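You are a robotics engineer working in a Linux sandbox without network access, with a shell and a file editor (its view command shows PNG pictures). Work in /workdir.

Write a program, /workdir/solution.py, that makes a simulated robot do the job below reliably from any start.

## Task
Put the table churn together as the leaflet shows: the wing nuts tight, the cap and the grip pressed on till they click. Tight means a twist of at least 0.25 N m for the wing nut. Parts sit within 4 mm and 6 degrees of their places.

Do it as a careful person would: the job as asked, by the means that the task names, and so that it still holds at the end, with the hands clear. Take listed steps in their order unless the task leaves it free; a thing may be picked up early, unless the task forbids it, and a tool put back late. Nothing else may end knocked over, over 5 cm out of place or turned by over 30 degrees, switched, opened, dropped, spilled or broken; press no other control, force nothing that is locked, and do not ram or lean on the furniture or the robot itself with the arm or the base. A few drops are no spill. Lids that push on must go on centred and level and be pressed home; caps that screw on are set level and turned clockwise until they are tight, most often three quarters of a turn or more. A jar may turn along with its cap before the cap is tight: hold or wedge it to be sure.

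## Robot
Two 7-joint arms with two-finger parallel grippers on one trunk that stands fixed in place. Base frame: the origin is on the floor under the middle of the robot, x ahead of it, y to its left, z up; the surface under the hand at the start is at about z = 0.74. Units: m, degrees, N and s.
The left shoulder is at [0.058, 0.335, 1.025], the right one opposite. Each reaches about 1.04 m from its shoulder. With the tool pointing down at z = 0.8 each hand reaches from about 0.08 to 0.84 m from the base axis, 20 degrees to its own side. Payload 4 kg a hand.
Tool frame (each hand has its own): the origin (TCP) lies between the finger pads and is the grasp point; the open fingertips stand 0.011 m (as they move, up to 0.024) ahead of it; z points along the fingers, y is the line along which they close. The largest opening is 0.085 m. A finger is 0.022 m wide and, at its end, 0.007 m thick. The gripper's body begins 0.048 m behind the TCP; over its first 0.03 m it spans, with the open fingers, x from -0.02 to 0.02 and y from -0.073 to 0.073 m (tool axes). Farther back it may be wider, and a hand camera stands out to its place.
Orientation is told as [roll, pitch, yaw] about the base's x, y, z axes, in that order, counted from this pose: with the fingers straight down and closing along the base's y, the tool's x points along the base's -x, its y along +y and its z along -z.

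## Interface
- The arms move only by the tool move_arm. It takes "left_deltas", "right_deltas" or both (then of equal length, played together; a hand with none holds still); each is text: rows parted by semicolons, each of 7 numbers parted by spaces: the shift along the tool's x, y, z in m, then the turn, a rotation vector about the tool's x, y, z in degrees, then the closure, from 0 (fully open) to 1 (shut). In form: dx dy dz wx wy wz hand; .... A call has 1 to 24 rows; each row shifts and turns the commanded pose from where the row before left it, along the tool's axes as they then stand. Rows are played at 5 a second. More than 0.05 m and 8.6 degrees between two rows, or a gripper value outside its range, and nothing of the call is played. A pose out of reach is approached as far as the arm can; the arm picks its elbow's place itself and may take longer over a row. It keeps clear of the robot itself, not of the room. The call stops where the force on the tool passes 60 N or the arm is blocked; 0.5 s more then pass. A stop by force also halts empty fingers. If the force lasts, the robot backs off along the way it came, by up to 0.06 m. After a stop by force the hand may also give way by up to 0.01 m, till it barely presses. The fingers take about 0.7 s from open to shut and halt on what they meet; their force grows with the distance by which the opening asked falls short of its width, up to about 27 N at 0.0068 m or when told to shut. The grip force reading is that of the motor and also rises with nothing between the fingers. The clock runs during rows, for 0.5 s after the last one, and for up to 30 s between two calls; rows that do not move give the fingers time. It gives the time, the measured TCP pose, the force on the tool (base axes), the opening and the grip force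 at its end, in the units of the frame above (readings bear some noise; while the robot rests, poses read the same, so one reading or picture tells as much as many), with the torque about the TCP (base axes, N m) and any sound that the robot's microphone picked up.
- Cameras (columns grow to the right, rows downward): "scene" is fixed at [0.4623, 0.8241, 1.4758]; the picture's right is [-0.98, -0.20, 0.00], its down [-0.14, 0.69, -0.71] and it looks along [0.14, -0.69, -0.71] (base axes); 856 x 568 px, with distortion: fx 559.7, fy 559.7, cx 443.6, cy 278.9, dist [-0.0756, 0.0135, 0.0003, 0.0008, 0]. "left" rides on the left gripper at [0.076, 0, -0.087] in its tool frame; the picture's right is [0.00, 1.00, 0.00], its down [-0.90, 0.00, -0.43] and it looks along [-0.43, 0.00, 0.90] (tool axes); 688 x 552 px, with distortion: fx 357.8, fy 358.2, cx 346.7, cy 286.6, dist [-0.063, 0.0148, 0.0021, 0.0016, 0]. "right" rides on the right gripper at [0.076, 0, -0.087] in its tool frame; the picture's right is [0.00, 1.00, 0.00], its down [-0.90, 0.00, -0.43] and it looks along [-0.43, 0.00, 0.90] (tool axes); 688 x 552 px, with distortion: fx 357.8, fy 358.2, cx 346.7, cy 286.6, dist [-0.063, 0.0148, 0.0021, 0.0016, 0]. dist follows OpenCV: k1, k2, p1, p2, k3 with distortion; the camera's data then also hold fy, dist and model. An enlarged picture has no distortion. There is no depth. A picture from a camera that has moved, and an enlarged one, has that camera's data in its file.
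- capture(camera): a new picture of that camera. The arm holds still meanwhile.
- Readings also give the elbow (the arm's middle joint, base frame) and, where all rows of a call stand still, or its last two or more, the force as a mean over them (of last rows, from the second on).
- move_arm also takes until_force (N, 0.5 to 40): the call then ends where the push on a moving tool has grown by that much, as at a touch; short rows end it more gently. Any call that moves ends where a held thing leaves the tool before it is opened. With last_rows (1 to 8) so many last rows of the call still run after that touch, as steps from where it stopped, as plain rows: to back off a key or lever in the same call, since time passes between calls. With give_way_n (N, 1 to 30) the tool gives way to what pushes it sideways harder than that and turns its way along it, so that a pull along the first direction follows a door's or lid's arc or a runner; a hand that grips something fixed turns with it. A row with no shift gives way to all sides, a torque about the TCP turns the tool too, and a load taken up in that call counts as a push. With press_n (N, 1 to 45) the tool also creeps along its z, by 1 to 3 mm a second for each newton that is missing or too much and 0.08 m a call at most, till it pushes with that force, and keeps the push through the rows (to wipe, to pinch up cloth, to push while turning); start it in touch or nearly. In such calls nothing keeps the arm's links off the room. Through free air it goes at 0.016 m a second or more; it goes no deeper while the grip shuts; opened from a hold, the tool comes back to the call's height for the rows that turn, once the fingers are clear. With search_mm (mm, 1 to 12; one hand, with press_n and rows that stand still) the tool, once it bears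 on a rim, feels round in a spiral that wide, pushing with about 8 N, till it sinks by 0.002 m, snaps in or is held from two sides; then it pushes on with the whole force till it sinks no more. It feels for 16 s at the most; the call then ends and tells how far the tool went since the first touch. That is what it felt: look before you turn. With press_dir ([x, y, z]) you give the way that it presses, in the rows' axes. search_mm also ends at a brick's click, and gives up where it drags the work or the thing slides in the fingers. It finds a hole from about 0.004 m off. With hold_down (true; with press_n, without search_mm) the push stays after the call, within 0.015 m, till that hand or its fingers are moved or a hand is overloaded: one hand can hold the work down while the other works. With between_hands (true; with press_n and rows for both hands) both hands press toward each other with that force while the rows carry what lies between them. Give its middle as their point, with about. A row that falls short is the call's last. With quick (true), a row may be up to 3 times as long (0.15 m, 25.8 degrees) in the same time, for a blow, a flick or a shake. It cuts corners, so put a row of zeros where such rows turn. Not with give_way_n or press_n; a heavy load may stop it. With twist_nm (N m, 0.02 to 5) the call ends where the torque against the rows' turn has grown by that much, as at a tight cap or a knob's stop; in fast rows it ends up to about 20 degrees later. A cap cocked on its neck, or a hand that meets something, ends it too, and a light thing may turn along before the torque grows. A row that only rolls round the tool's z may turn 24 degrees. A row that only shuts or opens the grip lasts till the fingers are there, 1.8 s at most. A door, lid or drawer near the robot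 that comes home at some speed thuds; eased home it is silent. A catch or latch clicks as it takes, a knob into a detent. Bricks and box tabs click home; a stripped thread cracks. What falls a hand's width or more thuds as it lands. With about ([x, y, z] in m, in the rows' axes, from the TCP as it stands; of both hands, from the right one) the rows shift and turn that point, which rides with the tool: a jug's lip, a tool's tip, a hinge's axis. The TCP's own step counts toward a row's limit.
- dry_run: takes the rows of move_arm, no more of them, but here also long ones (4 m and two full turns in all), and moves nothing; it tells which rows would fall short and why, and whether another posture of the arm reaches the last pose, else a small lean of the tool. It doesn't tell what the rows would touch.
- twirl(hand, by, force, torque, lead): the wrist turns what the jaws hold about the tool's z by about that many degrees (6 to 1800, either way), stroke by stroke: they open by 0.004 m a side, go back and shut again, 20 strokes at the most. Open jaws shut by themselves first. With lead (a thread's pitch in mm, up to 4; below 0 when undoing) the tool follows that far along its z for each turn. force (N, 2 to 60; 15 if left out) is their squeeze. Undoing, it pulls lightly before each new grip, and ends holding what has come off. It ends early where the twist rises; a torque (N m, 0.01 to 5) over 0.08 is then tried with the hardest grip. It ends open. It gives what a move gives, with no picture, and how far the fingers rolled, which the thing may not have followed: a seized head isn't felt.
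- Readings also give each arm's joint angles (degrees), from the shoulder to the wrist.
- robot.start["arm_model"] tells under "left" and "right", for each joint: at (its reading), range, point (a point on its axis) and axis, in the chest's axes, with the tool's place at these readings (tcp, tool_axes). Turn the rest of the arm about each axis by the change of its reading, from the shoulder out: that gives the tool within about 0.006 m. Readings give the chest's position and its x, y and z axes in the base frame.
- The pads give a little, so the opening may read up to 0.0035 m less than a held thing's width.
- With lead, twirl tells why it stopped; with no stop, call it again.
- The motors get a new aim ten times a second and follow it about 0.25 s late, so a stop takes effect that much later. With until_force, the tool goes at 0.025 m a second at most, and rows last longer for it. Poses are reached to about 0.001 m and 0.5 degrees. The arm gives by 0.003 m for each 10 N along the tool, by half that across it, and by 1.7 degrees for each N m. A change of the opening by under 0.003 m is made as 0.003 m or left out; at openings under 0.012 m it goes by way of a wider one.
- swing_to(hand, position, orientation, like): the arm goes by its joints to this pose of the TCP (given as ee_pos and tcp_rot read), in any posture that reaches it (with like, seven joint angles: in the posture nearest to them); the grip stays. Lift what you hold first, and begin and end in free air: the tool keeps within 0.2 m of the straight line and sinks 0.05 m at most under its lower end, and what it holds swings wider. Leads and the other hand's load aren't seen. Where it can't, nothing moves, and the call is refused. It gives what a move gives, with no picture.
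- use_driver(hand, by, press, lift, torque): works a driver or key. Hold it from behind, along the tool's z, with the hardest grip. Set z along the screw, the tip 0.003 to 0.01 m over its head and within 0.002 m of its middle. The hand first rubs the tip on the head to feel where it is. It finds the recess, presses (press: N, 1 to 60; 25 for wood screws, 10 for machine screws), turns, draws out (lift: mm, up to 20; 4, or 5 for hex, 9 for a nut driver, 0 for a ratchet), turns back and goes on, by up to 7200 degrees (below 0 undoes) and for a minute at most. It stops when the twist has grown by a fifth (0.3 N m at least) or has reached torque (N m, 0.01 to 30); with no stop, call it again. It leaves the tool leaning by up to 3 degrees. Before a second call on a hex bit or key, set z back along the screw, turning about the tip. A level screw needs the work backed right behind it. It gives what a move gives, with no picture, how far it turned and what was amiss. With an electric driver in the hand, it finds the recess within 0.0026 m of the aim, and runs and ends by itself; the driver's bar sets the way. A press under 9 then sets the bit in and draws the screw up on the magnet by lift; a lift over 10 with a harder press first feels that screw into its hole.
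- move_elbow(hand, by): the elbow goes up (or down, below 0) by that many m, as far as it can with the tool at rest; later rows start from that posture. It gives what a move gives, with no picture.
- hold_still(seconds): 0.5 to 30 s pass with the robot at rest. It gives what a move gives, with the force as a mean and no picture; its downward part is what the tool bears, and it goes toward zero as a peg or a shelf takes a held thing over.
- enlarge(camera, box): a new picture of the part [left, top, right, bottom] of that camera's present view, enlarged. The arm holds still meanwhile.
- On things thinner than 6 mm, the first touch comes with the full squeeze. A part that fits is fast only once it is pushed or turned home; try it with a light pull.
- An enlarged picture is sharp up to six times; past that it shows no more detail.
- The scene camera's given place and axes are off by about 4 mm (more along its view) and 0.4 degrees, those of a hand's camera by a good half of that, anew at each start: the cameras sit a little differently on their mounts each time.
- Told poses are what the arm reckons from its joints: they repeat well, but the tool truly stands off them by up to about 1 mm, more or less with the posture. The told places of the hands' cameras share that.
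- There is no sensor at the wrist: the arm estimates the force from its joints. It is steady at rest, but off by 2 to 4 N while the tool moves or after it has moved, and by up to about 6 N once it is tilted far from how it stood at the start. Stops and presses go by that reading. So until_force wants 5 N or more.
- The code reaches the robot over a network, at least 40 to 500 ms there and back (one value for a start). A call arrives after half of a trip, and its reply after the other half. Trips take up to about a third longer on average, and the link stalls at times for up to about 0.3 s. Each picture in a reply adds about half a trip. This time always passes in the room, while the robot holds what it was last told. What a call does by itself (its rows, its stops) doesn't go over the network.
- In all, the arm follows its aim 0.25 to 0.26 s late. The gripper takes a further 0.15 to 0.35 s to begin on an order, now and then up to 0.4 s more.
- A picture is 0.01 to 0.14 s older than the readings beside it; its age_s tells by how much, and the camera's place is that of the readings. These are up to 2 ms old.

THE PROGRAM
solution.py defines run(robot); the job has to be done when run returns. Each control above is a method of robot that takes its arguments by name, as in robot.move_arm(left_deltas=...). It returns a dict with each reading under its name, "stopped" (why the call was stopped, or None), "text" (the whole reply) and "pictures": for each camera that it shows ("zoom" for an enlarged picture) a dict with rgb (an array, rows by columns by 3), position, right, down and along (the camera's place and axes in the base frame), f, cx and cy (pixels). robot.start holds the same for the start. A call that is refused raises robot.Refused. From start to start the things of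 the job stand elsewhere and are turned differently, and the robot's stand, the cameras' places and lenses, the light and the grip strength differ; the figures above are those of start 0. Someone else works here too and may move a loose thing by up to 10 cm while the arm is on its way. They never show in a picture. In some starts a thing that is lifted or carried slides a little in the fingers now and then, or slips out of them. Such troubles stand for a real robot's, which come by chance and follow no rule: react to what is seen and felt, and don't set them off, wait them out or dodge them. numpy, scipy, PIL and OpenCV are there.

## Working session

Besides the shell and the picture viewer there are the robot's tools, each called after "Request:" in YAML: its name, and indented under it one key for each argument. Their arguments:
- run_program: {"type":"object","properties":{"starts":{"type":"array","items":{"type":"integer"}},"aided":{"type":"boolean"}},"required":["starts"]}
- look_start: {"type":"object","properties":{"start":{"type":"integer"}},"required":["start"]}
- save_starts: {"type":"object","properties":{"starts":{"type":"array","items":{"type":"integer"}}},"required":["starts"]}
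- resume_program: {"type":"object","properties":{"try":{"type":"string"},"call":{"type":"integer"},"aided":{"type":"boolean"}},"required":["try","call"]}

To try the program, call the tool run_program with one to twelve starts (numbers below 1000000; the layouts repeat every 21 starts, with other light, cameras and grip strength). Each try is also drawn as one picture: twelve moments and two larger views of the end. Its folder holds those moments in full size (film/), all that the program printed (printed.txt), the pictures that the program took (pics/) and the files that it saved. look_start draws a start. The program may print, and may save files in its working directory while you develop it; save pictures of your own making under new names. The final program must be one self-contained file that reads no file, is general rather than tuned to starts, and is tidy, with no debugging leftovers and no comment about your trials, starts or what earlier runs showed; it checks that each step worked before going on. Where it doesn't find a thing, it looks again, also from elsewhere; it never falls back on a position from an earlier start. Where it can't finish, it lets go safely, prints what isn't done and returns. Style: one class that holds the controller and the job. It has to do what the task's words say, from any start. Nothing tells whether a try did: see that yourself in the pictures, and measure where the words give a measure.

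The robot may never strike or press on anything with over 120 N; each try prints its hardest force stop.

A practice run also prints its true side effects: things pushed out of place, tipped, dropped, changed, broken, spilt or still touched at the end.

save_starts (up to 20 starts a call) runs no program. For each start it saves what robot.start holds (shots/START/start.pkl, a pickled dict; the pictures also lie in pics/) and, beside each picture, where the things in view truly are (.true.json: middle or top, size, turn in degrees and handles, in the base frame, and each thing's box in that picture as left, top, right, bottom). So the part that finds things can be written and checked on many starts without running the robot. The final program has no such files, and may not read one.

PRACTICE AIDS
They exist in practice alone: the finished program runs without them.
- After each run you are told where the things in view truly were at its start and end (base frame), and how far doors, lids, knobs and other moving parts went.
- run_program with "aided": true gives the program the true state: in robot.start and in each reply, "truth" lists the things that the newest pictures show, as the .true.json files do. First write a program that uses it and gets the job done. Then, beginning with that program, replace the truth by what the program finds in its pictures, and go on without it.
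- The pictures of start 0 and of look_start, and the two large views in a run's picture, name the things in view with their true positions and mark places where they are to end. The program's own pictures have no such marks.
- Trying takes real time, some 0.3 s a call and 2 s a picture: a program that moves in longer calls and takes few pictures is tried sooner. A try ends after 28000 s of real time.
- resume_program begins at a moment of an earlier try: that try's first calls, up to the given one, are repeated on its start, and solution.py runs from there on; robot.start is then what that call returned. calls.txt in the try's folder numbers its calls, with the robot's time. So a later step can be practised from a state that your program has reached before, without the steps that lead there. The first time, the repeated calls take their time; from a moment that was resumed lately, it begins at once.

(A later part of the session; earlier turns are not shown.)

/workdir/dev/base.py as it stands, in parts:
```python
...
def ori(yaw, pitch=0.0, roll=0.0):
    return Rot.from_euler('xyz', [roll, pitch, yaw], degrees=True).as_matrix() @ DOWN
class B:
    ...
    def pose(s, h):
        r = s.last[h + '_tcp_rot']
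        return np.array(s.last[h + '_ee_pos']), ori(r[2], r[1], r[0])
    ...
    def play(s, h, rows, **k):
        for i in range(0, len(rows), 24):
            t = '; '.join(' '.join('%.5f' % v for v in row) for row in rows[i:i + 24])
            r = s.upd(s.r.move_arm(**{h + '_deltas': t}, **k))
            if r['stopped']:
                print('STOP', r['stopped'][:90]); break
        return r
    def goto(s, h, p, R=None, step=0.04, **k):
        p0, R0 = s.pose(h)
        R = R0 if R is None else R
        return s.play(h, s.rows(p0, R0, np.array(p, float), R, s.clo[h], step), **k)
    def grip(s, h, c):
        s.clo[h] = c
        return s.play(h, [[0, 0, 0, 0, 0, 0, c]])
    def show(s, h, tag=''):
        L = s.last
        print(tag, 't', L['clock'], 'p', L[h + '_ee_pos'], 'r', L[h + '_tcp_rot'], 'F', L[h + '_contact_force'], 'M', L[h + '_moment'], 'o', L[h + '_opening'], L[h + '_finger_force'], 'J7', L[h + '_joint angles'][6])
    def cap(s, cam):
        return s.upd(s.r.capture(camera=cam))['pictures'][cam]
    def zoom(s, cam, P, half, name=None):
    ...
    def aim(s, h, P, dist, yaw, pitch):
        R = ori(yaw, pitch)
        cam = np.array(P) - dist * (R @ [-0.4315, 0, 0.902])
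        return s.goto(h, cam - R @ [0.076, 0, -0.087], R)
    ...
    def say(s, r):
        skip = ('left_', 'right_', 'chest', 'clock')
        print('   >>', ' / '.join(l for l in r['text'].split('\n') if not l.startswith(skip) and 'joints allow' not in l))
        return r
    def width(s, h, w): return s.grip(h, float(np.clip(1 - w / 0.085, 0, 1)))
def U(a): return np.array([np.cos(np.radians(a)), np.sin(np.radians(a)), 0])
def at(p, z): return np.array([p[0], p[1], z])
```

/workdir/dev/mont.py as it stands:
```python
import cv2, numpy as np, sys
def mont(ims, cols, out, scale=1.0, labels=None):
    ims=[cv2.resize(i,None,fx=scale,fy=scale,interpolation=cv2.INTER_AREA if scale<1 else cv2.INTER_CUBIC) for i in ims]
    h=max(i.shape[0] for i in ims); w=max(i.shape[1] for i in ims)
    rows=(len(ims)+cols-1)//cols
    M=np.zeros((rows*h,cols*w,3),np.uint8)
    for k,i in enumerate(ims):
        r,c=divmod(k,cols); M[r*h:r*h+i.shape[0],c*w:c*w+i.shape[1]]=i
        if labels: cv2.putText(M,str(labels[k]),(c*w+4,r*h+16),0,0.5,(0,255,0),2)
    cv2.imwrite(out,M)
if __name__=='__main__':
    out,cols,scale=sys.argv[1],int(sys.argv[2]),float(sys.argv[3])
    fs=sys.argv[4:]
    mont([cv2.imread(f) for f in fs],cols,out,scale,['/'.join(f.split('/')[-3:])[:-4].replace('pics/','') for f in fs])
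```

Request:
resume_program:
  try: "runs/009_start8"
  call: 91
  aided: true

```text
start 8: the program ran to its end; ended at 321 s after 73 calls; force stops 0; side effects: churn nut0 is still touched; picture: runs/013_start8/film.png
truly, at the start (base frame, m): churn tub middle [0.602, 0.129, 0.825], turned 116.0 degrees; cream can middle [0.625, 0.467, 0.796], turned -91.0 degrees; dasher middle [0.548, 0.374, 0.826], turned -71.0 degrees; can lid middle [0.48, 0.473, 0.757], turned -91.0 degrees; red bridge middle [0.53, -0.105, 0.751], turned 3.0 degrees; black crank middle [0.455, -0.216, 0.766], turned 16.0 degrees; wing nut middle [0.618, -0.171, 0.754], turned -17.0 degrees; wing nut middle [0.621, -0.237, 0.754], turned 13.0 degrees; shaft cap middle [0.547, -0.182, 0.752], turned 98.0 degrees; wooden grip middle [0.548, -0.237, 0.756], turned -2.0 degrees; crank tray middle [0.533, -0.175, 0.747], turned -87.0 degrees
truly, at the end (base frame, m): churn tub middle [0.491, 0.095, 0.825], turned 132.0 degrees; cream can middle [0.49, 0.095, 0.806], turned -107.0 degrees; dasher middle [0.491, 0.095, 0.84], turned -48.0 degrees; can lid middle [0.491, 0.096, 0.865], turned -107.0 degrees; red bridge middle [0.49, 0.095, 0.889], turned -48.0 degrees; black crank middle [0.456, -0.215, 0.766], turned 16.0 degrees; wing nut middle [0.553, 0.025, 0.906], turned -130.0 degrees; wing nut middle [0.622, -0.236, 0.754], turned 13.0 degrees; shaft cap middle [0.547, -0.181, 0.752], turned 98.0 degrees; wooden grip middle [0.552, -0.237, 0.757], turned -12.0 degrees; crank tray middle [0.534, -0.174, 0.747], turned -87.0 degrees; leaflet middle [0.857, 0.048, 0.873], turned -95.0 degrees; cream can tray middle [0.554, 0.424, 0.747], turned -91.0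 degrees
 
 t 307.9 p [0.5562, 0.0244, 0.9215] r [0.1, -0.2, -121.3] F [0.3, -1.1, 0.8] M [0.07, 0.02, 0.2] o 0.0181 32.3 J7 -8.4
   TRUE churn tub [0.48, 0.076, 0.825] 146.0 0 [0.74, 0.91]
   TRUE wing nut [0.557, 0.024, 0.906] -98.0 0 [0.896, 0.916]
   TRUE wing nut [0.622, -0.236, 0.754] 13.0 0 [0.744, 0.764]
   >> 
 t 309.8 p [0.5562, 0.0243, 0.9215] r [0.1, -0.3, -127.1] F [0.5, -1.7, 0.8] M [0.27, 0.29, 0.21] o 0.0181 31.7 J7 -13.9
   TRUE churn tub [0.48, 0.076, 0.825] 146.0 0 [0.74, 0.91]
   TRUE wing nut [0.557, 0.024, 0.906] -98.0 0 [0.896, 0.916]
   TRUE wing nut [0.622, -0.236, 0.754] 13.0 0 [0.744, 0.764]
   >> 
 t 311.6 p [0.5562, 0.0243, 0.9215] r [0.1, -0.2, -132.7] F [-1.1, -0.4, 0.0] M [0.06, -0.13, 0.28] o 0.0181 31.8 J7 -19.2
   TRUE churn tub [0.48, 0.076, 0.825] 146.0 0 [0.74, 0.91]
   TRUE wing nut [0.557, 0.024, 0.906] -102.0 0 [0.896, 0.916]
   TRUE wing nut [0.622, -0.236, 0.754] 13.0 0 [0.744, 0.764]
   >> 
 t 313.5 p [0.5562, 0.0243, 0.9215] r [0.1, -0.2, -138.5] F [1.4, -0.6, -0.1] M [0.1, 0.16, 0.53] o 0.0181 31.8 J7 -24.7
   TRUE churn tub [0.48, 0.076, 0.825] 146.0 0 [0.74, 0.91]
   TRUE wing nut [0.557, 0.024, 0.906] -107.0 0 [0.896, 0.916]
   TRUE wing nut [0.622, -0.236, 0.754] 13.0 0 [0.744, 0.764]
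   >> 
 t 315.3 p [0.556, 0.0238, 0.9214] r [0.1, -0.4, -144.4] F [-1.0, -4.0, 1.4] M [0.21, 0.1, 0.64] o 0.0181 31.5 J7 -30.2
   TRUE churn tub [0.48, 0.076, 0.825] 145.0 0 [0.74, 0.91]
   TRUE wing nut [0.556, 0.024, 0.906] -112.0 0 [0.896, 0.916]
   TRUE wing nut [0.622, -0.236, 0.754] 13.0 0 [0.744, 0.764]
   >> 
 t 317.2 p [0.5538, 0.0245, 0.9216] r [0.3, -0.6, -150.3] F [-4.6, -5.4, 0.8] M [0.35, 0.05, 0.59] o 0.0185 31.6 J7 -36.4
   TRUE churn tub [0.48, 0.08, 0.825] 142.0 0 [0.74, 0.91]
   TRUE wing nut [0.554, 0.024, 0.906] -118.0 0 [0.896, 0.916]
   TRUE wing nut [0.622, -0.236, 0.754] 13.0 0 [0.744, 0.764]
   >> 
 t 319.0 p [0.5527, 0.0249, 0.9215] r [0.3, -0.3, -156.2] F [-4.9, -4.2, -1.3] M [0.3, 0.41, 0.6] o 0.0185 31.3 J7 -42.3
   TRUE churn tub [0.485, 0.088, 0.825] 137.0 0 [0.74, 0.91]
   TRUE wing nut [0.553, 0.025, 0.906] -123.0 0 [0.896, 0.916]
   TRUE wing nut [0.622, -0.236, 0.754] 13.0 0 [0.744, 0.764]
   >> 
 t 320.9 p [0.553, 0.0258, 0.9213] r [0.1, -0.4, -162.3] F [-5.0, 0.3, -0.5] M [-0.07, -0.14, 0.43] o 0.0185 31.9 J7 -47.9
   TRUE churn tub [0.491, 0.095, 0.825] 132.0 0 [0.74, 0.91]
   TRUE wing nut [0.553, 0.025, 0.906] -130.0 0 [0.896, 0.916]
   TRUE wing nut [0.622, -0.236, 0.754] 13.0 0 [0.744, 0.764]
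```

```bash
cd /workdir; grep -v '0.754\]' runs/013_start8/printed.txt | head -34
```

```text
 t 161.2 p [0.5563, 0.0252, 0.9265] r [0.1, 0.4, 90.2] F [0.6, -0.3, -0.5] M [0.18, 0.03, 0.12] o 0.0181 31.8 J7 -115.2
  open t 162.8 p [0.5563, 0.0254, 0.9275] r [0.1, 0.4, 90.2] F [-1.6, -0.1, -0.7] M [0.09, -0.17, 0.03] o 0.0548 0.0 J7 -115.3
  back t 166.4 p [0.5559, 0.0246, 0.928] r [0.3, -0.2, -89.8] F [-0.8, -0.6, 0.0] M [0.03, -0.16, 0.03] o 0.0548 0.0 J7 29.2
  shut t 168.4 p [0.556, 0.0246, 0.9275] r [0.3, -0.3, -89.8] F [-0.4, -0.1, -0.3] M [-0.11, -0.24, 0.01] o 0.0181 32.2 J7 29.2
 t 173.8 p [0.5556, 0.0249, 0.9265] r [0.0, 0.1, 90.2] F [-0.4, -1.4, -1.2] M [0.32, -0.02, 0.02] o 0.0181 31.9 J7 -136.1
  open t 176.1 p [0.5557, 0.025, 0.9269] r [0.0, 0.1, 90.2] F [-1.2, -2.7, -3.2] M [0.39, -0.12, 0.01] o 0.0548 0.1 J7 -136.1
  back t 179.8 p [0.5567, 0.0248, 0.9276] r [0.3, -0.1, -89.9] F [1.2, -1.0, -0.6] M [-0.04, 0.17, -0.02] o 0.0548 0.0 J7 27.7
  shut t 181.4 p [0.556, 0.0248, 0.9273] r [0.2, -0.1, -89.8] F [-1.2, -1.4, -1.4] M [0.05, 0.02, 0.0] o 0.0181 32.2 J7 27.7
 t 185.5 p [0.5559, 0.0239, 0.9269] r [0.1, 0.6, 89.9] F [-0.8, -3.5, -0.7] M [0.18, 0.32, 0.12] o 0.0181 32.0 J7 -139.2
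  open t 186.9 p [0.5565, 0.0253, 0.9279] r [-0.1, 0.1, 90.1] F [0.6, -0.1, 0.2] M [-0.01, 0.1, 0.01] o 0.0548 0.1 J7 -138.9
  back t 190.8 p [0.5559, 0.0241, 0.926] r [0.0, -0.2, -89.5] F [0.1, -1.6, 0.4] M [0.19, 0.14, 0.07] o 0.0548 0.1 J7 26.0
  shut t 192.3 p [0.5558, 0.0242, 0.9267] r [0.1, -0.2, -89.8] F [1.0, -0.1, -0.3] M [0.1, 0.22, -0.03] o 0.0181 31.8 J7 25.8
 t 196.5 p [0.5561, 0.0246, 0.9262] r [0.0, 0.3, 89.9] F [1.3, -1.9, 0.1] M [0.27, 0.17, -0.03] o 0.0181 31.8 J7 -142.7
 t 208.7 p [0.5558, 0.0237, 0.9255] r [0.2, 0.4, 90.1] F [0.0, -4.2, -1.0] M [0.29, 0.02, 0.09] o 0.0181 32.0 J7 -143.3
 t 221.6 p [0.5558, 0.0239, 0.9241] r [0.2, 0.4, 89.9] F [-0.5, -3.6, -0.8] M [-0.05, -0.1, -0.1] o 0.0181 32.0 J7 -144.5
 t 235.4 p [0.5555, 0.0243, 0.924] r [-0.1, 0.2, 90.1] F [-0.3, -0.9, 0.3] M [0.28, 0.02, -0.03] o 0.0181 31.5 J7 -145.6
 t 247.7 p [0.5562, 0.0236, 0.9232] r [0.1, 0.3, 90.0] F [0.4, -3.2, 1.1] M [0.1, 0.14, 0.08] o 0.0181 31.4 J7 -146.3
 t 260.7 p [0.5564, 0.0241, 0.9226] r [0.2, 0.3, 90.1] F [0.5, 0.0, -2.4] M [0.09, 0.06, 0.0] o 0.0181 32.0 J7 -147.0
   TRUE wing nut [0.556, 0.024, 0.908] 92.0 0 [0.898, 0.918]
 t 272.4 p [0.5561, 0.024, 0.922] r [0.1, 0.4, 90.1] F [-1.4, -3.6, -0.2] M [0.16, -0.03, 0.01] o 0.0181 31.9 J7 -147.6
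   TRUE wing nut [0.557, 0.024, 0.907] -87.0 0 [0.897, 0.917]
 t 284.2 p [0.5562, 0.0238, 0.9212] r [0.1, 0.3, 90.1] F [0.3, -2.4, -0.1] M [0.31, 0.07, -0.06] o 0.0181 32.0 J7 -149.0
   TRUE wing nut [0.557, 0.024, 0.907] 93.0 0 [0.897, 0.917]
 t 295.6 p [0.556, 0.024, 0.9216] r [-0.1, 0.6, 90.2] F [-0.1, -3.9, 0.8] M [-0.01, -0.05, -0.02] o 0.0181 31.4 J7 -149.7
   TRUE wing nut [0.557, 0.024, 0.906] -87.0 0 [0.896, 0.916]
STOP stopped in row 4 (right hand): the torque grew by the amount asked; the commanded pose is 
 t 304.4 p [0.5562, 0.0244, 0.9216] r [0.1, -0.3, -115.5] F [-1.2, -0.3, -0.2] M [-0.07, -0.23, 0.08] o 0.0178 31.2 J7 -2.9
   TRUE wing nut [0.557, 0.024, 0.906] -98.0 0 [0.896, 0.916]
   >> 
 t 306.0 p [0.5562, 0.0244, 0.9216] r [0.2, -0.3, -115.5] F [-1.2, -0.1, -0.5] M [-0.09, -0.3, 0.13] o 0.0178 31.7 J7 -2.9
   TRUE churn tub [0.48, 0.076, 0.825] 146.0 0 [0.74, 0.91]
   TRUE red bridge [0.479, 0.077, 0.889] -34.0 0 [0.882, 0.896]
   TRUE wing nut [0.557, 0.024, 0.906] -98.0 0 [0.896, 0.916]
   >> 
```

```bash
cd /workdir
cat > dev/e6.py <<'E'
def run(robot):
    b = B(robot); h = 'right'; b.clo[h] = 1
    b.width(h, 0.055)
    p, R = b.pose(h); b.goto(h, at(p, 0.97))
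    b.goto(h, [0.5, -0.2, 0.97], ori(-60))
    T = b.T(h); T.update(b.T())
    c = T['black crank']; cy = c['yaw']; H = np.array(c['centre']) - 0.026 * U(cy)
    b.goto(h, at(H, 0.85), ori(cy - 20)); b.goto(h, at(H, 0.82), ori(cy)); b.show(h)
    b.goto(h, at(H, 0.769), until_force=8); b.show(h)
    b.grip(h, 1); b.show(h, 'gripped')
    b.goto(h, at(H, 0.97)); b.show(h)
    b.T(h, pr=['black'])
    b.zoom(h, at(H, 0.955), 0.05, 'crank_held')
    D = np.array(T['dasher']['centre']); dy = T['dasher']['yaw'] - 90
    b.goto(h, at(D, 0.97), ori(dy)); b.show(h)
    b.T(h, pr=['black', 'dash'])
    b.zoom(h, at(D, 0.93), 0.05, 'crank_over')
    b.say(b.goto(h, at(D, 0.91), until_force=8)); b.show(h)
    b.T(h, pr=['black', 'dash'])
    b.width(h, 0.05)
    b.goto(h, at(D, 0.97))
    b.T(h, pr=['black', 'dash'])
    b.zoom(h, at(D, 0.91), 0.05, 'crank_on')
    C = np.array(T['shaft cap']['centre'])
    b.goto(h, at(C, 0.97), ori(dy)); b.width(h, 0.04)
    b.goto(h, at(C, 0.80)); b.goto(h, at(C, 0.77), until_force=8)
    b.grip(h, 1); b.show(h, 'gripped')
    b.goto(h, at(C, 0.97)); b.T(h, pr=['cap'])
    b.zoom(h, at(C, 0.955), 0.03, 'cap_held')
    b.goto(h, at(D, 0.97)); b.show(h)
    b.say(b.goto(h, at(D, 0.92), until_force=6)); b.show(h); b.T(h, pr=['cap', 'dash'])
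    for f in (10, 20, 30, 40):
        r = b.say(b.play(h, [[0, 0, 0, 0, 0, 0, 1]] * 10, press_n=f)); b.show(h); b.T(h, pr=['cap', 'dash'])
        if 'click' in r['text']: print(r); break
    b.width(h, 0.045)
    b.goto(h, at(D, 0.98)); b.T(h, pr=['cap', 'dash', 'black'])
    b.zoom(h, at(D, 0.91), 0.05, 'cap_on')
    G = np.array(T['wooden grip']['centre'])
    b.goto(h, at(G, 0.98), ori(-20))
    b.aim(h, G, 0.2, -20, 0); b.T(h, pr=['grip'])
    b.zoom(h, G, 0.05, 'grip')
E
cat dev/base.py dev/e6.py > solution.py
```

```text
(no output)
```

Request:
resume_program:
  try: "runs/013_start8"
  call: 164
  aided: true

```text
start 8: the program ran to its end; ended at 382 s after 48 calls; force stops 0; side effects: none; picture: runs/014_start8/film.png
truly, at the start (base frame, m): churn tub middle [0.602, 0.129, 0.825], turned 116.0 degrees; cream can middle [0.625, 0.467, 0.796], turned -91.0 degrees; dasher middle [0.548, 0.374, 0.826], turned -71.0 degrees; can lid middle [0.48, 0.473, 0.757], turned -91.0 degrees; red bridge middle [0.53, -0.105, 0.751], turned 3.0 degrees; black crank middle [0.455, -0.216, 0.766], turned 16.0 degrees; wing nut middle [0.618, -0.171, 0.754], turned -17.0 degrees; wing nut middle [0.621, -0.237, 0.754], turned 13.0 degrees; shaft cap middle [0.547, -0.182, 0.752], turned 98.0 degrees; wooden grip middle [0.548, -0.237, 0.756], turned -2.0 degrees; crank tray middle [0.533, -0.175, 0.747], turned -87.0 degrees
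truly, at the end (base frame, m): churn tub middle [0.491, 0.095, 0.825], turned 132.0 degrees; cream can middle [0.491, 0.095, 0.806], turned -107.0 degrees; can lid middle [0.491, 0.096, 0.864], turned -107.0 degrees; red bridge middle [0.49, 0.095, 0.889], turned -48.0 degrees; black crank middle [0.472, 0.077, 0.918], turned -138.0 degrees; wing nut middle [0.553, 0.025, 0.906], turned -130.0 degrees; wing nut middle [0.622, -0.236, 0.754], turned 13.0 degrees; shaft cap middle [0.491, 0.095, 0.92], turned 97.0 degrees; wooden grip middle [0.552, -0.237, 0.757], turned -12.0 degrees; crank tray middle [0.534, -0.174, 0.747], turned -87.0 degrees; cream can tray middle [0.554, 0.424, 0.747], turned -91.0 degrees; leaflet middle [0.857, 0.048, 0.873], turned -95.0 degrees
 the row's line, as far along as the tool got
 t 344.7 p [0.4908, 0.0952, 0.921] r [-0.2, 0.2, -137.7] F [-1.8, -0.1, 2.7] M [-0.04, -0.24, 0.0] o 0.0281 31.7 J7 -25.8
   TRUE dasher [0.491, 0.095, 0.84] -48.0 0 [0.758, 0.922]
   TRUE black crank [0.472, 0.077, 0.919] -137.0 0 [0.896, 0.941]
   TRUE dasher [0.491, 0.095, 0.84] -48.0 0 [0.758, 0.922]
   TRUE black crank [0.47, 0.076, 0.918] -138.0 6 [0.891, 0.944]
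gripped t 355.1 p [0.5473, -0.1814, 0.7703] r [0.1, -0.2, -138.2] F [-1.5, 2.0, 0.9] M [-0.3, -0.2, 0.04] o 0.0218 31.4 J7 -15.0
   TRUE shaft cap [0.547, -0.182, 0.953] 98.0 0 [0.945, 0.962]
 t 359.9 p [0.492, 0.0951, 0.9694] r [0.1, -0.1, -138.1] F [-0.7, -1.9, 0.8] M [0.22, -0.13, -0.01] o 0.0218 31.9 J7 -23.6
STOP stopped in row 2 (right hand): the force on the tool changed by as much as was asked; the 
   >> stopped in row 2 (right hand): the force on the tool changed by as much as was asked; the commanded pose now lies on the row's line, as far along as the tool got
 t 362.2 p [0.4912, 0.0946, 0.9387] r [0.1, -0.2, -138.2] F [-0.9, -2.2, 0.1] M [0.18, -0.01, 0.0] o 0.0218 32.0 J7 -24.9
   TRUE dasher [0.491, 0.095, 0.84] -48.0 0 [0.758, 0.922]
   TRUE shaft cap [0.491, 0.094, 0.921] 98.0 0 [0.913, 0.93]
   >> 
 t 364.9 p [0.4912, 0.0952, 0.9385] r [0.1, 0.3, -138.2] F [-1.4, -3.0, 10.3] M [0.16, 0.01, 0.01] o 0.0218 32.1 J7 -25.1
   TRUE dasher [0.491, 0.095, 0.84] -48.0 0 [0.758, 0.922]
   TRUE shaft cap [0.492, 0.095, 0.921] 98.0 0 [0.912, 0.93]
   >> heard: snap
 t 367.6 p [0.4913, 0.0958, 0.9374] r [0.1, 0.4, -138.2] F [-1.2, -4.4, 20.0] M [0.07, 0.23, 0.06] o 0.0218 31.5 J7 -25.2
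   TRUE dasher [0.491, 0.095, 0.84] -48.0 0 [0.758, 0.922]
   TRUE shaft cap [0.492, 0.096, 0.92] 98.0 0 [0.911, 0.928]
   >> 
 t 370.2 p [0.4915, 0.0962, 0.9346] r [0.1, 0.9, -138.2] F [-5.1, -4.0, 29.0] M [-0.12, -0.1, 0.09] o 0.0218 31.8 J7 -25.4
   TRUE dasher [0.492, 0.096, 0.84] -48.0 0 [0.758, 0.922]
   TRUE shaft cap [0.492, 0.096, 0.92] 97.0 0 [0.911, 0.928]
   >> 
 t 372.8 p [0.4915, 0.0964, 0.9345] r [0.1, 0.8, -138.2] F [-5.1, -5.5, 38.5] M [-0.28, 0.19, 0.14] o 0.0218 32.0 J7 -25.3
   TRUE dasher [0.491, 0.096, 0.84] -48.0 0 [0.758, 0.922]
   TRUE shaft cap [0.492, 0.096, 0.92] 97.0 0 [0.911, 0.928]
   TRUE dasher [0.491, 0.095, 0.84] -48.0 0 [0.758, 0.922]
   TRUE black crank [0.472, 0.077, 0.918] -138.0 1 [0.895, 0.941]
   TRUE shaft cap [0.491, 0.095, 0.92] 97.0 0 [0.911, 0.928]
   TRUE wooden grip [0.552, -0.237, 0.757] -12.0 90 [0.741, 0.772]
```

```bash
cd /workdir; R=runs/014_start8; head -14 $R/printed.txt | cut -c1-200;  python3 dev/mont.py view/a.png 3 0.7 $R/{crank_held,crank_over,crank_on,cap_held,cap_on,grip}.png
```

```text
 t 330.4 p [0.4309, -0.2219, 0.8196] r [-0.1, 0.1, 16.2] F [0.3, -1.7, 0.2] M [0.14, 0.03, 0.03] o 0.0551 0.0 J7 107.6
 t 333.0 p [0.4309, -0.2227, 0.7692] r [-0.1, 0.0, 16.0] F [-0.4, -0.8, -0.3] M [0.16, 0.02, 0.07] o 0.0551 0.0 J7 106.8
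gripped t 334.9 p [0.4308, -0.2225, 0.7693] r [-0.1, 0.0, 16.0] F [-0.7, -0.8, -0.3] M [0.17, -0.01, 0.07] o 0.0281 32.3 J7 106.8
 t 336.7 p [0.4319, -0.2225, 0.9709] r [-0.1, 0.1, 16.0] F [-0.3, -0.7, -0.8] M [0.16, 0.02, -0.06] o 0.0281 31.8 J7 118.2
   TRUE black crank [0.457, -0.215, 0.968] 17.0 0 [0.945, 0.99]
 t 341.6 p [0.4909, 0.0952, 0.9701] r [-0.2, 0.1, -137.8] F [0.1, -1.7, -1.7] M [0.24, -0.14, 0.0] o 0.0281 31.7 J7 -24.0
   TRUE dasher [0.491, 0.095, 0.84] -48.0 0 [0.758, 0.922]
   TRUE black crank [0.472, 0.077, 0.967] -137.0 0 [0.945, 0.99]
STOP stopped in row 2 (right hand): the force on the tool changed by as much as was asked; the 
   >> stopped in row 2 (right hand): the force on the tool changed by as much as was asked; the commanded pose now lies on the row's line, as far along as the tool got
 t 344.7 p [0.4908, 0.0952, 0.921] r [-0.2, 0.2, -137.7] F [-1.8, -0.1, 2.7] M [-0.04, -0.24, 0.0] o 0.0281 31.7 J7 -25.8
   TRUE dasher [0.491, 0.095, 0.84] -48.0 0 [0.758, 0.922]
   TRUE black crank [0.472, 0.077, 0.919] -137.0 0 [0.896, 0.941]
   TRUE dasher [0.491, 0.095, 0.84] -48.0 0 [0.758, 0.922]
```

View /workdir/view/a.png

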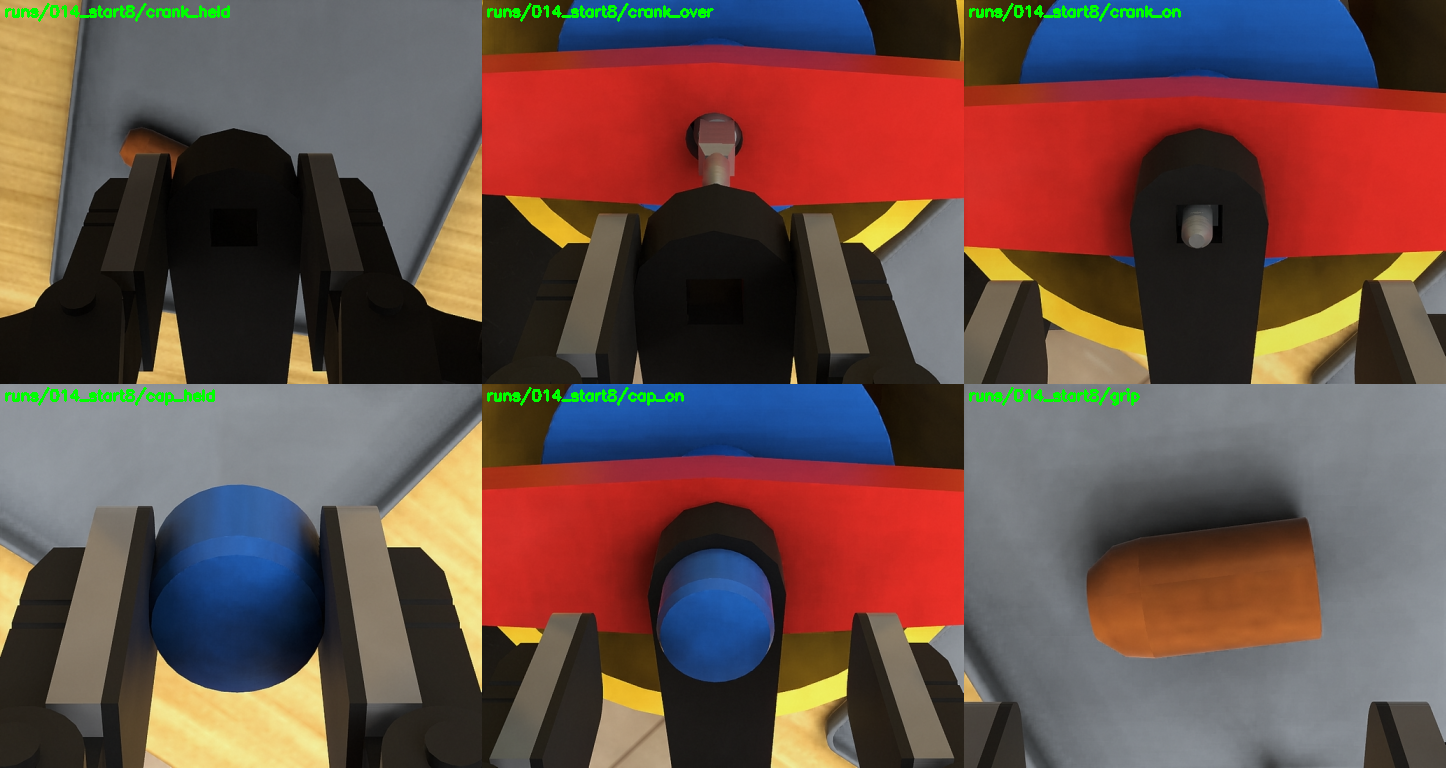

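```bash
cd /workdir
cat > dev/e7.py <<'E'
def run(robot):
    b = B(robot); h = 'right'; b.clo[h] = 0.4
    T = b.T(h); T.update(b.T())
    G = np.array(T['wooden grip']['centre']); a = T['wooden grip']['yaw'] - 90
    def J(): print('J', b.last['right_joint angles'])
    b.goto(h, at(G, 0.86), ori(-150)); J()
    R = ori(a + 180, -25)
    P = at(G, 0.7565) + 0.005 * U(a) - 0.0155 * R[:, 2]
    b.say(b.goto(h, P - 0.06 * R[:, 2], R)); b.show(h); J()
    b.say(b.goto(h, P, until_force=8)); b.show(h)
    b.grip(h, 1); b.show(h, 'gripped')
    b.goto(h, at(P, 0.88)); b.T(h, pr=['grip'])
    b.say(b.goto(h, at(P, 0.88), ori(-130, 0))); J()
    b.say(b.goto(h, at(P, 0.85), ori(-130, 65))); b.show(h); J(); b.T(h, pr=['grip'])
    b.say(b.goto(h, at(P, 0.765), until_force=6)); b.show(h); J(); b.T(h, pr=['grip'])
    b.zoom('scene', at(P, 0.85) + 0.1 * U(-130), 0.22, 'stand')
    b.width(h, 0.06)
    p, R = b.pose(h)
    b.goto(h, at(p, 0.87)); G = np.array(b.T(h, pr=['grip'])['wooden grip']['centre'])
    b.goto(h, at(G, 0.87), ori(-130)); J()
    b.goto(h, at(G, 0.79), until_force=8); b.grip(h, 1); b.show(h, 'gripped')
    c = T['black crank']; D = np.array(c['centre']) + 0.029 * U(c['yaw'])
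    b.goto(h, at(G, 1.0)); b.T(h, pr=['grip'])
    b.zoom(h, at(G, 0.98), 0.04, 'grip_held')
    b.goto(h, at(D, 1.0), ori(c['yaw'])); b.show(h)
    b.zoom(h, at(D, 0.95), 0.06, 'grip_over')
    b.say(b.goto(h, at(D, 0.95), until_force=6)); b.show(h); b.T(h, pr=['grip', 'black', 'cap', 'dash'])
    for f in (10, 15, 20, 25, 30, 40):
        r = b.say(b.play(h, [[0, 0, 0, 0, 0, 0, 1]] * 8, press_n=f)); b.show(h); b.T(h, pr=['grip', 'black', 'cap', 'dash', 'bridge'])
        if 'snap' in r['text']: print({k: v for k, v in r.items() if 'hear' in k}); break
    b.width(h, 0.05)
    b.goto(h, at(D, 1.02)); b.T(h, pr=['grip', 'black', 'cap', 'dash'])
    b.goto(h, [0.5, -0.25, 1.02])
    b.zoom('scene', at(D, 0.91), 0.1, 'done')
E
cat dev/base.py dev/e7.py > solution.py
```

```text
(no output)
```

Request:
resume_program:
  try: "runs/014_start8"
  call: 212
  aided: true

```text
start 8: the program crashed; ended at 408 s after 15 calls; force stops 0; side effects: churn grip is still touched; picture: runs/015_start8/film.png
truly, at the start (base frame, m): churn tub middle [0.602, 0.129, 0.825], turned 116.0 degrees; cream can middle [0.625, 0.467, 0.796], turned -91.0 degrees; dasher middle [0.548, 0.374, 0.826], turned -71.0 degrees; can lid middle [0.48, 0.473, 0.757], turned -91.0 degrees; red bridge middle [0.53, -0.105, 0.751], turned 3.0 degrees; black crank middle [0.455, -0.216, 0.766], turned 16.0 degrees; wing nut middle [0.618, -0.171, 0.754], turned -17.0 degrees; wing nut middle [0.621, -0.237, 0.754], turned 13.0 degrees; shaft cap middle [0.547, -0.182, 0.752], turned 98.0 degrees; wooden grip middle [0.548, -0.237, 0.756], turned -2.0 degrees; crank tray middle [0.533, -0.175, 0.747], turned -87.0 degrees
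truly, at the end (base frame, m): churn tub middle [0.491, 0.095, 0.825], turned 132.0 degrees; cream can middle [0.491, 0.095, 0.806], turned -107.0 degrees; dasher middle [0.491, 0.095, 0.84], turned -48.0 degrees; can lid middle [0.491, 0.096, 0.864], turned -107.0 degrees; red bridge middle [0.49, 0.095, 0.889], turned -48.0 degrees; black crank middle [0.472, 0.077, 0.918], turned -138.0 degrees; wing nut middle [0.553, 0.025, 0.906], turned -130.0 degrees; wing nut middle [0.622, -0.236, 0.754], turned 13.0 degrees; shaft cap middle [0.491, 0.095, 0.92], turned 97.0 degrees; wooden grip middle [0.559, -0.237, 0.767], turned -145.0 degrees; crank tray middle [0.534, -0.174, 0.747], turned -87.0 degrees; cream can tray middle [0.554, 0.424, 0.747], turned -91.0 degrees; leaflet middle [0.857, 0.048, 0.873], turned -95.0 degrees
J [-19.5, 49.7, -55.0, 89.5, 44.2, 64.5, -16.1]
   >> 
 t 390.0 p [0.5441, -0.2739, 0.8247] r [0.0, -25.1, 78.4] F [-1.2, 1.2, 1.5] M [-0.15, -0.1, -0.02] o 0.0507 0.0 J7 -96.9
J [-32.3, 45.8, -36.8, 101.0, 0.9, 36.7, -96.9]
   >> 
 t 393.0 p [0.5494, -0.2473, 0.7703] r [0.0, -25.0, 78.3] F [-0.5, 0.1, 1.3] M [0.03, -0.25, 0.04] o 0.0507 0.1 J7 -97.6
gripped t 394.9 p [0.5493, -0.2474, 0.7703] r [0.0, -25.0, 78.3] F [-0.6, 0.2, 1.3] M [0.02, -0.27, 0.04] o 0.0241 31.7 J7 -97.6
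   TRUE wooden grip [0.552, -0.239, 0.866] -12.0 90 [0.85, 0.881]
   >> 
J [-24.2, 51.1, -63.0, 89.2, 47.7, 69.7, 2.5]
   >> 
 t 404.0 p [0.5489, -0.248, 0.8498] r [0.3, 65.0, -129.5] F [0.7, 0.3, 2.8] M [-0.06, 0.25, 0.36] o 0.0241 32.0 J7 11.9
J [-53.7, 61.7, -42.9, 126.2, 71.8, -29.1, 11.9]
   TRUE wooden grip [0.558, -0.238, 0.839] -144.0 0 [0.816, 0.862]
STOP stopped in row 3 (right hand): the force on the tool changed by as much as was asked; the 
   >> stopped in row 3 (right hand): the force on the tool changed by as much as was asked; the commanded pose now lies on the row's line, as far along as the tool got
 t 408.1 p [0.5497, -0.2475, 0.7776] r [0.4, 64.9, -129.4] F [-0.7, 0.6, 4.6] M [-0.2, 0.2, 0.33] o 0.0241 31.7 J7 22.5
J [-50.1, 71.5, -35.9, 123.2, 68.9, -33.6, 22.5]
   TRUE wooden grip [0.559, -0.237, 0.767] -145.0 0 [0.744, 0.79]
Traceback (most recent call last):
  File "solution.py", line 99, in run
    b.zoom('scene', at(P, 0.85) + 0.1 * U(-130), 0.22, 'stand')
    ~~~~~~^^^^^^^^^^^^^^^^^^^^^^^^^^^^^^^^^^^^^^^^^^^^^^^^^^^^^
  File "solution.py", line 60, in zoom
    r = s.upd(s.r.enlarge(camera=cam, box=[int(u - w), int(v - 0.8 * w), int(u + w), int(v + 0.8 * w)]))
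              ~~~~~~~~~~~^^^^^^^^^^^^^^^^^^^^^^^^^^^^^^^^^^^^^^^^^^^^^^^^^^^^^^^^^^^^^^^^^^^^^^^^^^^^^^
Refused: 708 is not a number from 0 to 568
```

```bash
cd /workdir; R=runs/015_start8; head -30 $R/printed.txt | cut -c1-200;  python3 dev/mont.py view/a.png 2 0.8 $R/{stand,grip_held,grip_over,done}.png
```

```text
J [-19.5, 49.7, -55.0, 89.5, 44.2, 64.5, -16.1]
   >> 
 t 390.0 p [0.5441, -0.2739, 0.8247] r [0.0, -25.1, 78.4] F [-1.2, 1.2, 1.5] M [-0.15, -0.1, -0.02] o 0.0507 0.0 J7 -96.9
J [-32.3, 45.8, -36.8, 101.0, 0.9, 36.7, -96.9]
   >> 
 t 393.0 p [0.5494, -0.2473, 0.7703] r [0.0, -25.0, 78.3] F [-0.5, 0.1, 1.3] M [0.03, -0.25, 0.04] o 0.0507 0.1 J7 -97.6
gripped t 394.9 p [0.5493, -0.2474, 0.7703] r [0.0, -25.0, 78.3] F [-0.6, 0.2, 1.3] M [0.02, -0.27, 0.04] o 0.0241 31.7 J7 -97.6
   TRUE wooden grip [0.552, -0.239, 0.866] -12.0 90 [0.85, 0.881]
   >> 
J [-24.2, 51.1, -63.0, 89.2, 47.7, 69.7, 2.5]
   >> 
 t 404.0 p [0.5489, -0.248, 0.8498] r [0.3, 65.0, -129.5] F [0.7, 0.3, 2.8] M [-0.06, 0.25, 0.36] o 0.0241 32.0 J7 11.9
J [-53.7, 61.7, -42.9, 126.2, 71.8, -29.1, 11.9]
   TRUE wooden grip [0.558, -0.238, 0.839] -144.0 0 [0.816, 0.862]
STOP stopped in row 3 (right hand): the force on the tool changed by as much as was asked; the 
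   >> stopped in row 3 (right hand): the force on the tool changed by as much as was asked; the commanded pose now lies on the row's line, as far along as the tool got
 t 408.1 p [0.5497, -0.2475, 0.7776] r [0.4, 64.9, -129.4] F [-0.7, 0.6, 4.6] M [-0.2, 0.2, 0.33] o 0.0241 31.7 J7 22.5
J [-50.1, 71.5, -35.9, 123.2, 68.9, -33.6, 22.5]
   TRUE wooden grip [0.559, -0.237, 0.767] -145.0 0 [0.744, 0.79]
Traceback (most recent call last):
  File "solution.py", line 99, in run
    b.zoom('scene', at(P, 0.85) + 0.1 * U(-130), 0.22, 'stand')
    ~~~~~~^^^^^^^^^^^^^^^^^^^^^^^^^^^^^^^^^^^^^^^^^^^^^^^^^^^^^
  File "solution.py", line 60, in zoom
    r = s.upd(s.r.enlarge(camera=cam, box=[int(u - w), int(v - 0.8 * w), int(u + w), int(v + 0.8 * w)]))
[ WARN:0@0.012] global loadsave.cpp:275 findDecoder imread_('runs/015_start8/grip_held.png'): can't open/read file: check file path/integrity
[ WARN:0@0.012] global loadsave.cpp:275 findDecoder imread_('runs/015_start8/grip_over.png'): can't open/read file: check file path/integrity
[ WARN:0@0.012] global loadsave.cpp:275 findDecoder imread_('runs/015_start8/done.png'): can't open/read file: check file path/integrity
Traceback (most recent call last):
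  File "/workdir/dev/mont.py", line 14, in <module>
    mont([cv2.imread(f) for f in fs],cols,out,scale,['/'.join(f.split('/')[-3:])[:-4].replace('pics/','') for f in fs])
    ~~~~^^^^^^^^^^^^^^^^^^^^^^^^^^^^^^^^^^^^^^^^^^^^^^^^^^^^^^^^^^^^^^^^^^^^^^^^^^^^^^^^^^^^^^^^^^^^^^^^^^^^^^^^^^^^^^^
  File "/workdir/dev/mont.py", line 3, in mont
    ims=[cv2.resize(i,None,fx=scale,fy=scale,interpolation=cv2.INTER_AREA if scale<1 else cv2.INTER_CUBIC) for i in ims]
         ~~~~~~~~~~^^^^^^^^^^^^^^^^^^^^^^^^^^^^^^^^^^^^^^^^^^^^^^^^^^^^^^^^^^^^^^^^^^^^^^^^^^^^^^^^^^^^^^^
cv2.error: OpenCV(4.12.0) /io/opencv/modules/imgproc/src/resize.cpp:4208: error: (-215:Assertion failed) !ssize.empty() in function 'resize'
```

View /workdir/view/a.png

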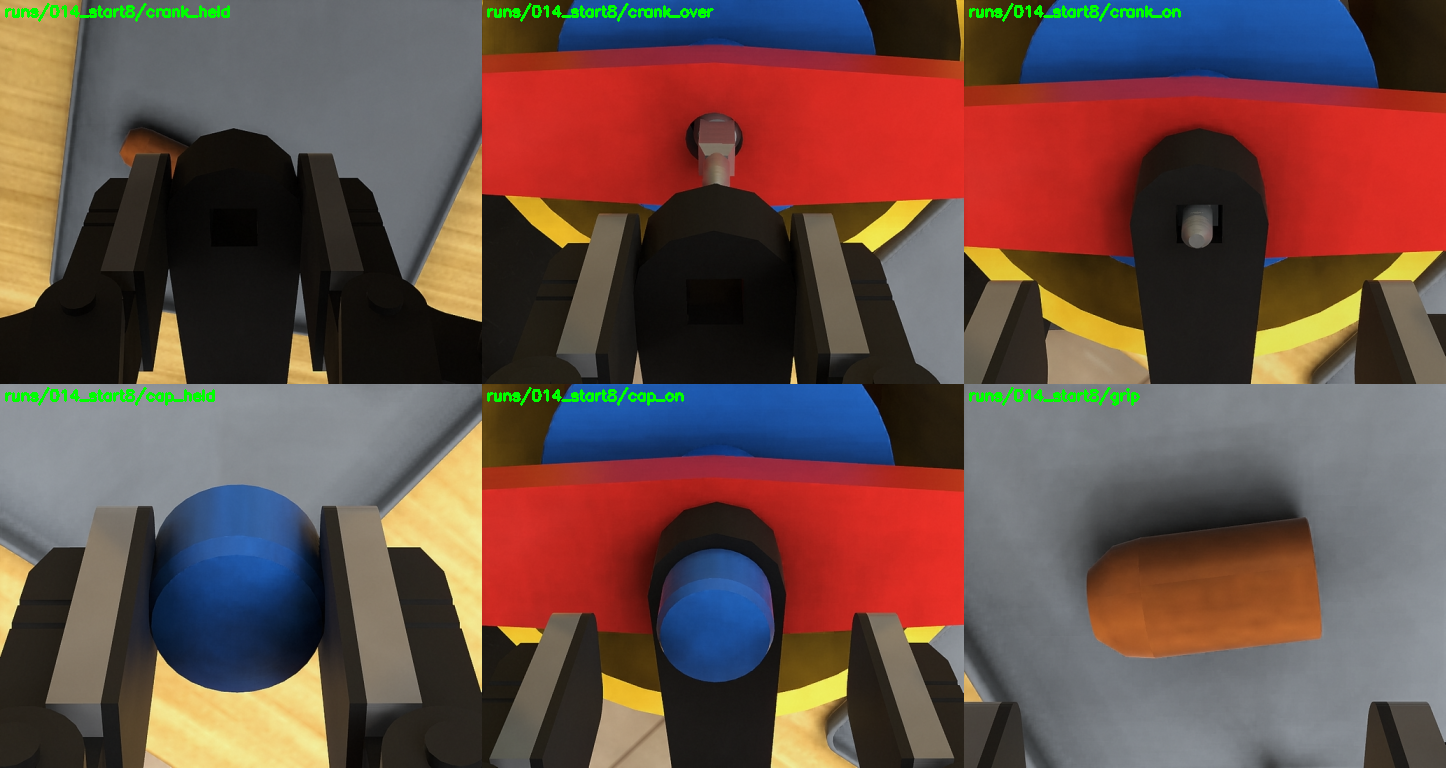

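```bash
cd /workdir; rm view/a.png; python3 - <<'E'
s=open('dev/e7.py').read()
s=s.replace("b.zoom('scene', at(P, 0.85) + 0.1 * U(-130), 0.22, 'stand')","cv2.imwrite('stand.png', b.cap('scene')['rgb'][..., ::-1])")
open('dev/e7.py','w').write(s)
E
cat dev/base.py dev/e7.py > solution.py
```

```text
(no output)
```

Request:
resume_program:
  try: "runs/014_start8"
  call: 212
  aided: true

```text
start 8: the program ran to its end; ended at 435 s after 37 calls; force stops 0; side effects: none; picture: runs/016_start8/film.png
truly, at the start (base frame, m): churn tub middle [0.602, 0.129, 0.825], turned 116.0 degrees; cream can middle [0.625, 0.467, 0.796], turned -91.0 degrees; dasher middle [0.548, 0.374, 0.826], turned -71.0 degrees; can lid middle [0.48, 0.473, 0.757], turned -91.0 degrees; red bridge middle [0.53, -0.105, 0.751], turned 3.0 degrees; black crank middle [0.455, -0.216, 0.766], turned 16.0 degrees; wing nut middle [0.618, -0.171, 0.754], turned -17.0 degrees; wing nut middle [0.621, -0.237, 0.754], turned 13.0 degrees; shaft cap middle [0.547, -0.182, 0.752], turned 98.0 degrees; wooden grip middle [0.548, -0.237, 0.756], turned -2.0 degrees; crank tray middle [0.533, -0.175, 0.747], turned -87.0 degrees
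truly, at the end (base frame, m): churn tub middle [0.491, 0.095, 0.825], turned 132.0 degrees; cream can middle [0.491, 0.095, 0.806], turned -107.0 degrees; can lid middle [0.492, 0.096, 0.864], turned -107.0 degrees; red bridge middle [0.49, 0.095, 0.889], turned -48.0 degrees; black crank middle [0.472, 0.077, 0.918], turned -137.0 degrees; wing nut middle [0.622, -0.236, 0.754], turned 13.0 degrees; shaft cap middle [0.491, 0.096, 0.92], turned 97.0 degrees; crank tray middle [0.534, -0.174, 0.747], turned -87.0 degrees; cream can tray middle [0.554, 0.424, 0.747], turned -91.0 degrees
stopped in row 3 (right hand): the force on the tool changed by as much as was asked; the 
   >> stopped in row 3 (right hand): the force on the tool changed by as much as was asked; the commanded pose now lies on the row's line, as far along as the tool got
 t 406.8 p [0.5494, -0.2474, 0.7781] r [0.1, 65.0, -130.0] F [-0.2, -0.1, 2.5] M [-0.03, 0.2, 0.46] o 0.0241 31.5 J7 23.2
J [-50.1, 71.6, -35.9, 123.5, 68.0, -33.9, 23.2]
   TRUE wooden grip [0.559, -0.236, 0.767] -145.0 0 [0.744, 0.79]
   TRUE wooden grip [0.559, -0.237, 0.767] -145.0 0 [0.744, 0.79]
J [-22.2, 52.9, -62.5, 87.6, 48.8, 69.7, 1.8]
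gripped t 417.9 p [0.5594, -0.2366, 0.7896] r [-0.1, 0.1, -129.9] F [0.3, 0.1, 0.6] M [-0.11, -0.04, -0.07] o 0.0241 31.8 J7 -2.9
   TRUE wooden grip [0.559, -0.238, 0.978] -145.0 0 [0.955, 1.001]
 t 422.3 p [0.4509, 0.0577, 0.9986] r [-0.3, 0.1, -137.9] F [-0.3, -1.2, -2.2] M [0.12, 0.01, -0.07] o 0.0241 31.6 J7 -28.0
STOP stopped in row 2 (right hand): the force on the tool changed by as much as was asked; the 
   >> stopped in row 2 (right hand): the force on the tool changed by as much as was asked; the commanded pose now lies on the row's line, as far along as the tool got
 t 425.0 p [0.4506, 0.0571, 0.9568] r [0.0, 0.1, -137.9] F [-1.0, -2.4, 1.4] M [0.3, -0.17, -0.1] o 0.0241 31.6 J7 -30.3
   TRUE black crank [0.472, 0.077, 0.918] -136.0 2 [0.894, 0.942]
   TRUE shaft cap [0.491, 0.095, 0.92] 98.0 1 [0.912, 0.929]
   TRUE wooden grip [0.451, 0.057, 0.934] -153.0 0 [0.911, 0.957]
   >> 
 t 427.2 p [0.4496, 0.0568, 0.9549] r [0.0, 0.1, -137.9] F [-2.6, -4.9, 9.0] M [0.22, 0.05, -0.05] o 0.0241 31.9 J7 -30.5
   TRUE red bridge [0.49, 0.095, 0.889] -48.0 0 [0.882, 0.896]
   TRUE black crank [0.472, 0.077, 0.918] -137.0 5 [0.892, 0.944]
   TRUE shaft cap [0.491, 0.095, 0.922] 98.0 1 [0.913, 0.931]
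   TRUE wooden grip [0.45, 0.057, 0.932] -153.0 2 [0.909, 0.956]
   >> heard: snap
 t 429.5 p [0.4494, 0.0566, 0.9532] r [0.0, 0.2, -137.9] F [-4.7, -7.2, 14.2] M [0.31, -0.09, -0.05] o 0.0241 31.7 J7 -30.6
   TRUE red bridge [0.49, 0.095, 0.889] -48.0 0 [0.882, 0.896]
   TRUE black crank [0.472, 0.077, 0.918] -137.0 5 [0.892, 0.944]
   TRUE shaft cap [0.491, 0.096, 0.922] 98.0 1 [0.913, 0.931]
   TRUE wooden grip [0.45, 0.056, 0.931] -153.0 5 [0.907, 0.955]
{'heard': 'snap'}
   TRUE black crank [0.472, 0.077, 0.918] -137.0 2 [0.895, 0.942]
   TRUE shaft cap [0.491, 0.096, 0.92] 97.0 1 [0.912, 0.929]
   TRUE wooden grip [0.451, 0.057, 0.933] -153.0 2 [0.91, 0.957]
```

```bash
cd /workdir; R=runs/016_start8; sed -n 18,34p $R/printed.txt | cut -c1-200;  python3 dev/mont.py view/a.png 2 0.8 $R/{stand,grip_held,grip_over,done}.png
```

```text
J [-50.1, 71.6, -35.9, 123.5, 68.0, -33.9, 23.2]
   TRUE wooden grip [0.559, -0.236, 0.767] -145.0 0 [0.744, 0.79]
   TRUE wooden grip [0.559, -0.237, 0.767] -145.0 0 [0.744, 0.79]
J [-22.2, 52.9, -62.5, 87.6, 48.8, 69.7, 1.8]
gripped t 417.9 p [0.5594, -0.2366, 0.7896] r [-0.1, 0.1, -129.9] F [0.3, 0.1, 0.6] M [-0.11, -0.04, -0.07] o 0.0241 31.8 J7 -2.9
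   TRUE wooden grip [0.559, -0.238, 0.978] -145.0 0 [0.955, 1.001]
 t 422.3 p [0.4509, 0.0577, 0.9986] r [-0.3, 0.1, -137.9] F [-0.3, -1.2, -2.2] M [0.12, 0.01, -0.07] o 0.0241 31.6 J7 -28.0
STOP stopped in row 2 (right hand): the force on the tool changed by as much as was asked; the 
   >> stopped in row 2 (right hand): the force on the tool changed by as much as was asked; the commanded pose now lies on the row's line, as far along as the tool got
 t 425.0 p [0.4506, 0.0571, 0.9568] r [0.0, 0.1, -137.9] F [-1.0, -2.4, 1.4] M [0.3, -0.17, -0.1] o 0.0241 31.6 J7 -30.3
   TRUE black crank [0.472, 0.077, 0.918] -136.0 2 [0.894, 0.942]
   TRUE shaft cap [0.491, 0.095, 0.92] 98.0 1 [0.912, 0.929]
   TRUE wooden grip [0.451, 0.057, 0.934] -153.0 0 [0.911, 0.957]
   >> 
 t 427.2 p [0.4496, 0.0568, 0.9549] r [0.0, 0.1, -137.9] F [-2.6, -4.9, 9.0] M [0.22, 0.05, -0.05] o 0.0241 31.9 J7 -30.5
   TRUE red bridge [0.49, 0.095, 0.889] -48.0 0 [0.882, 0.896]
   TRUE black crank [0.472, 0.077, 0.918] -137.0 5 [0.892, 0.944]
```

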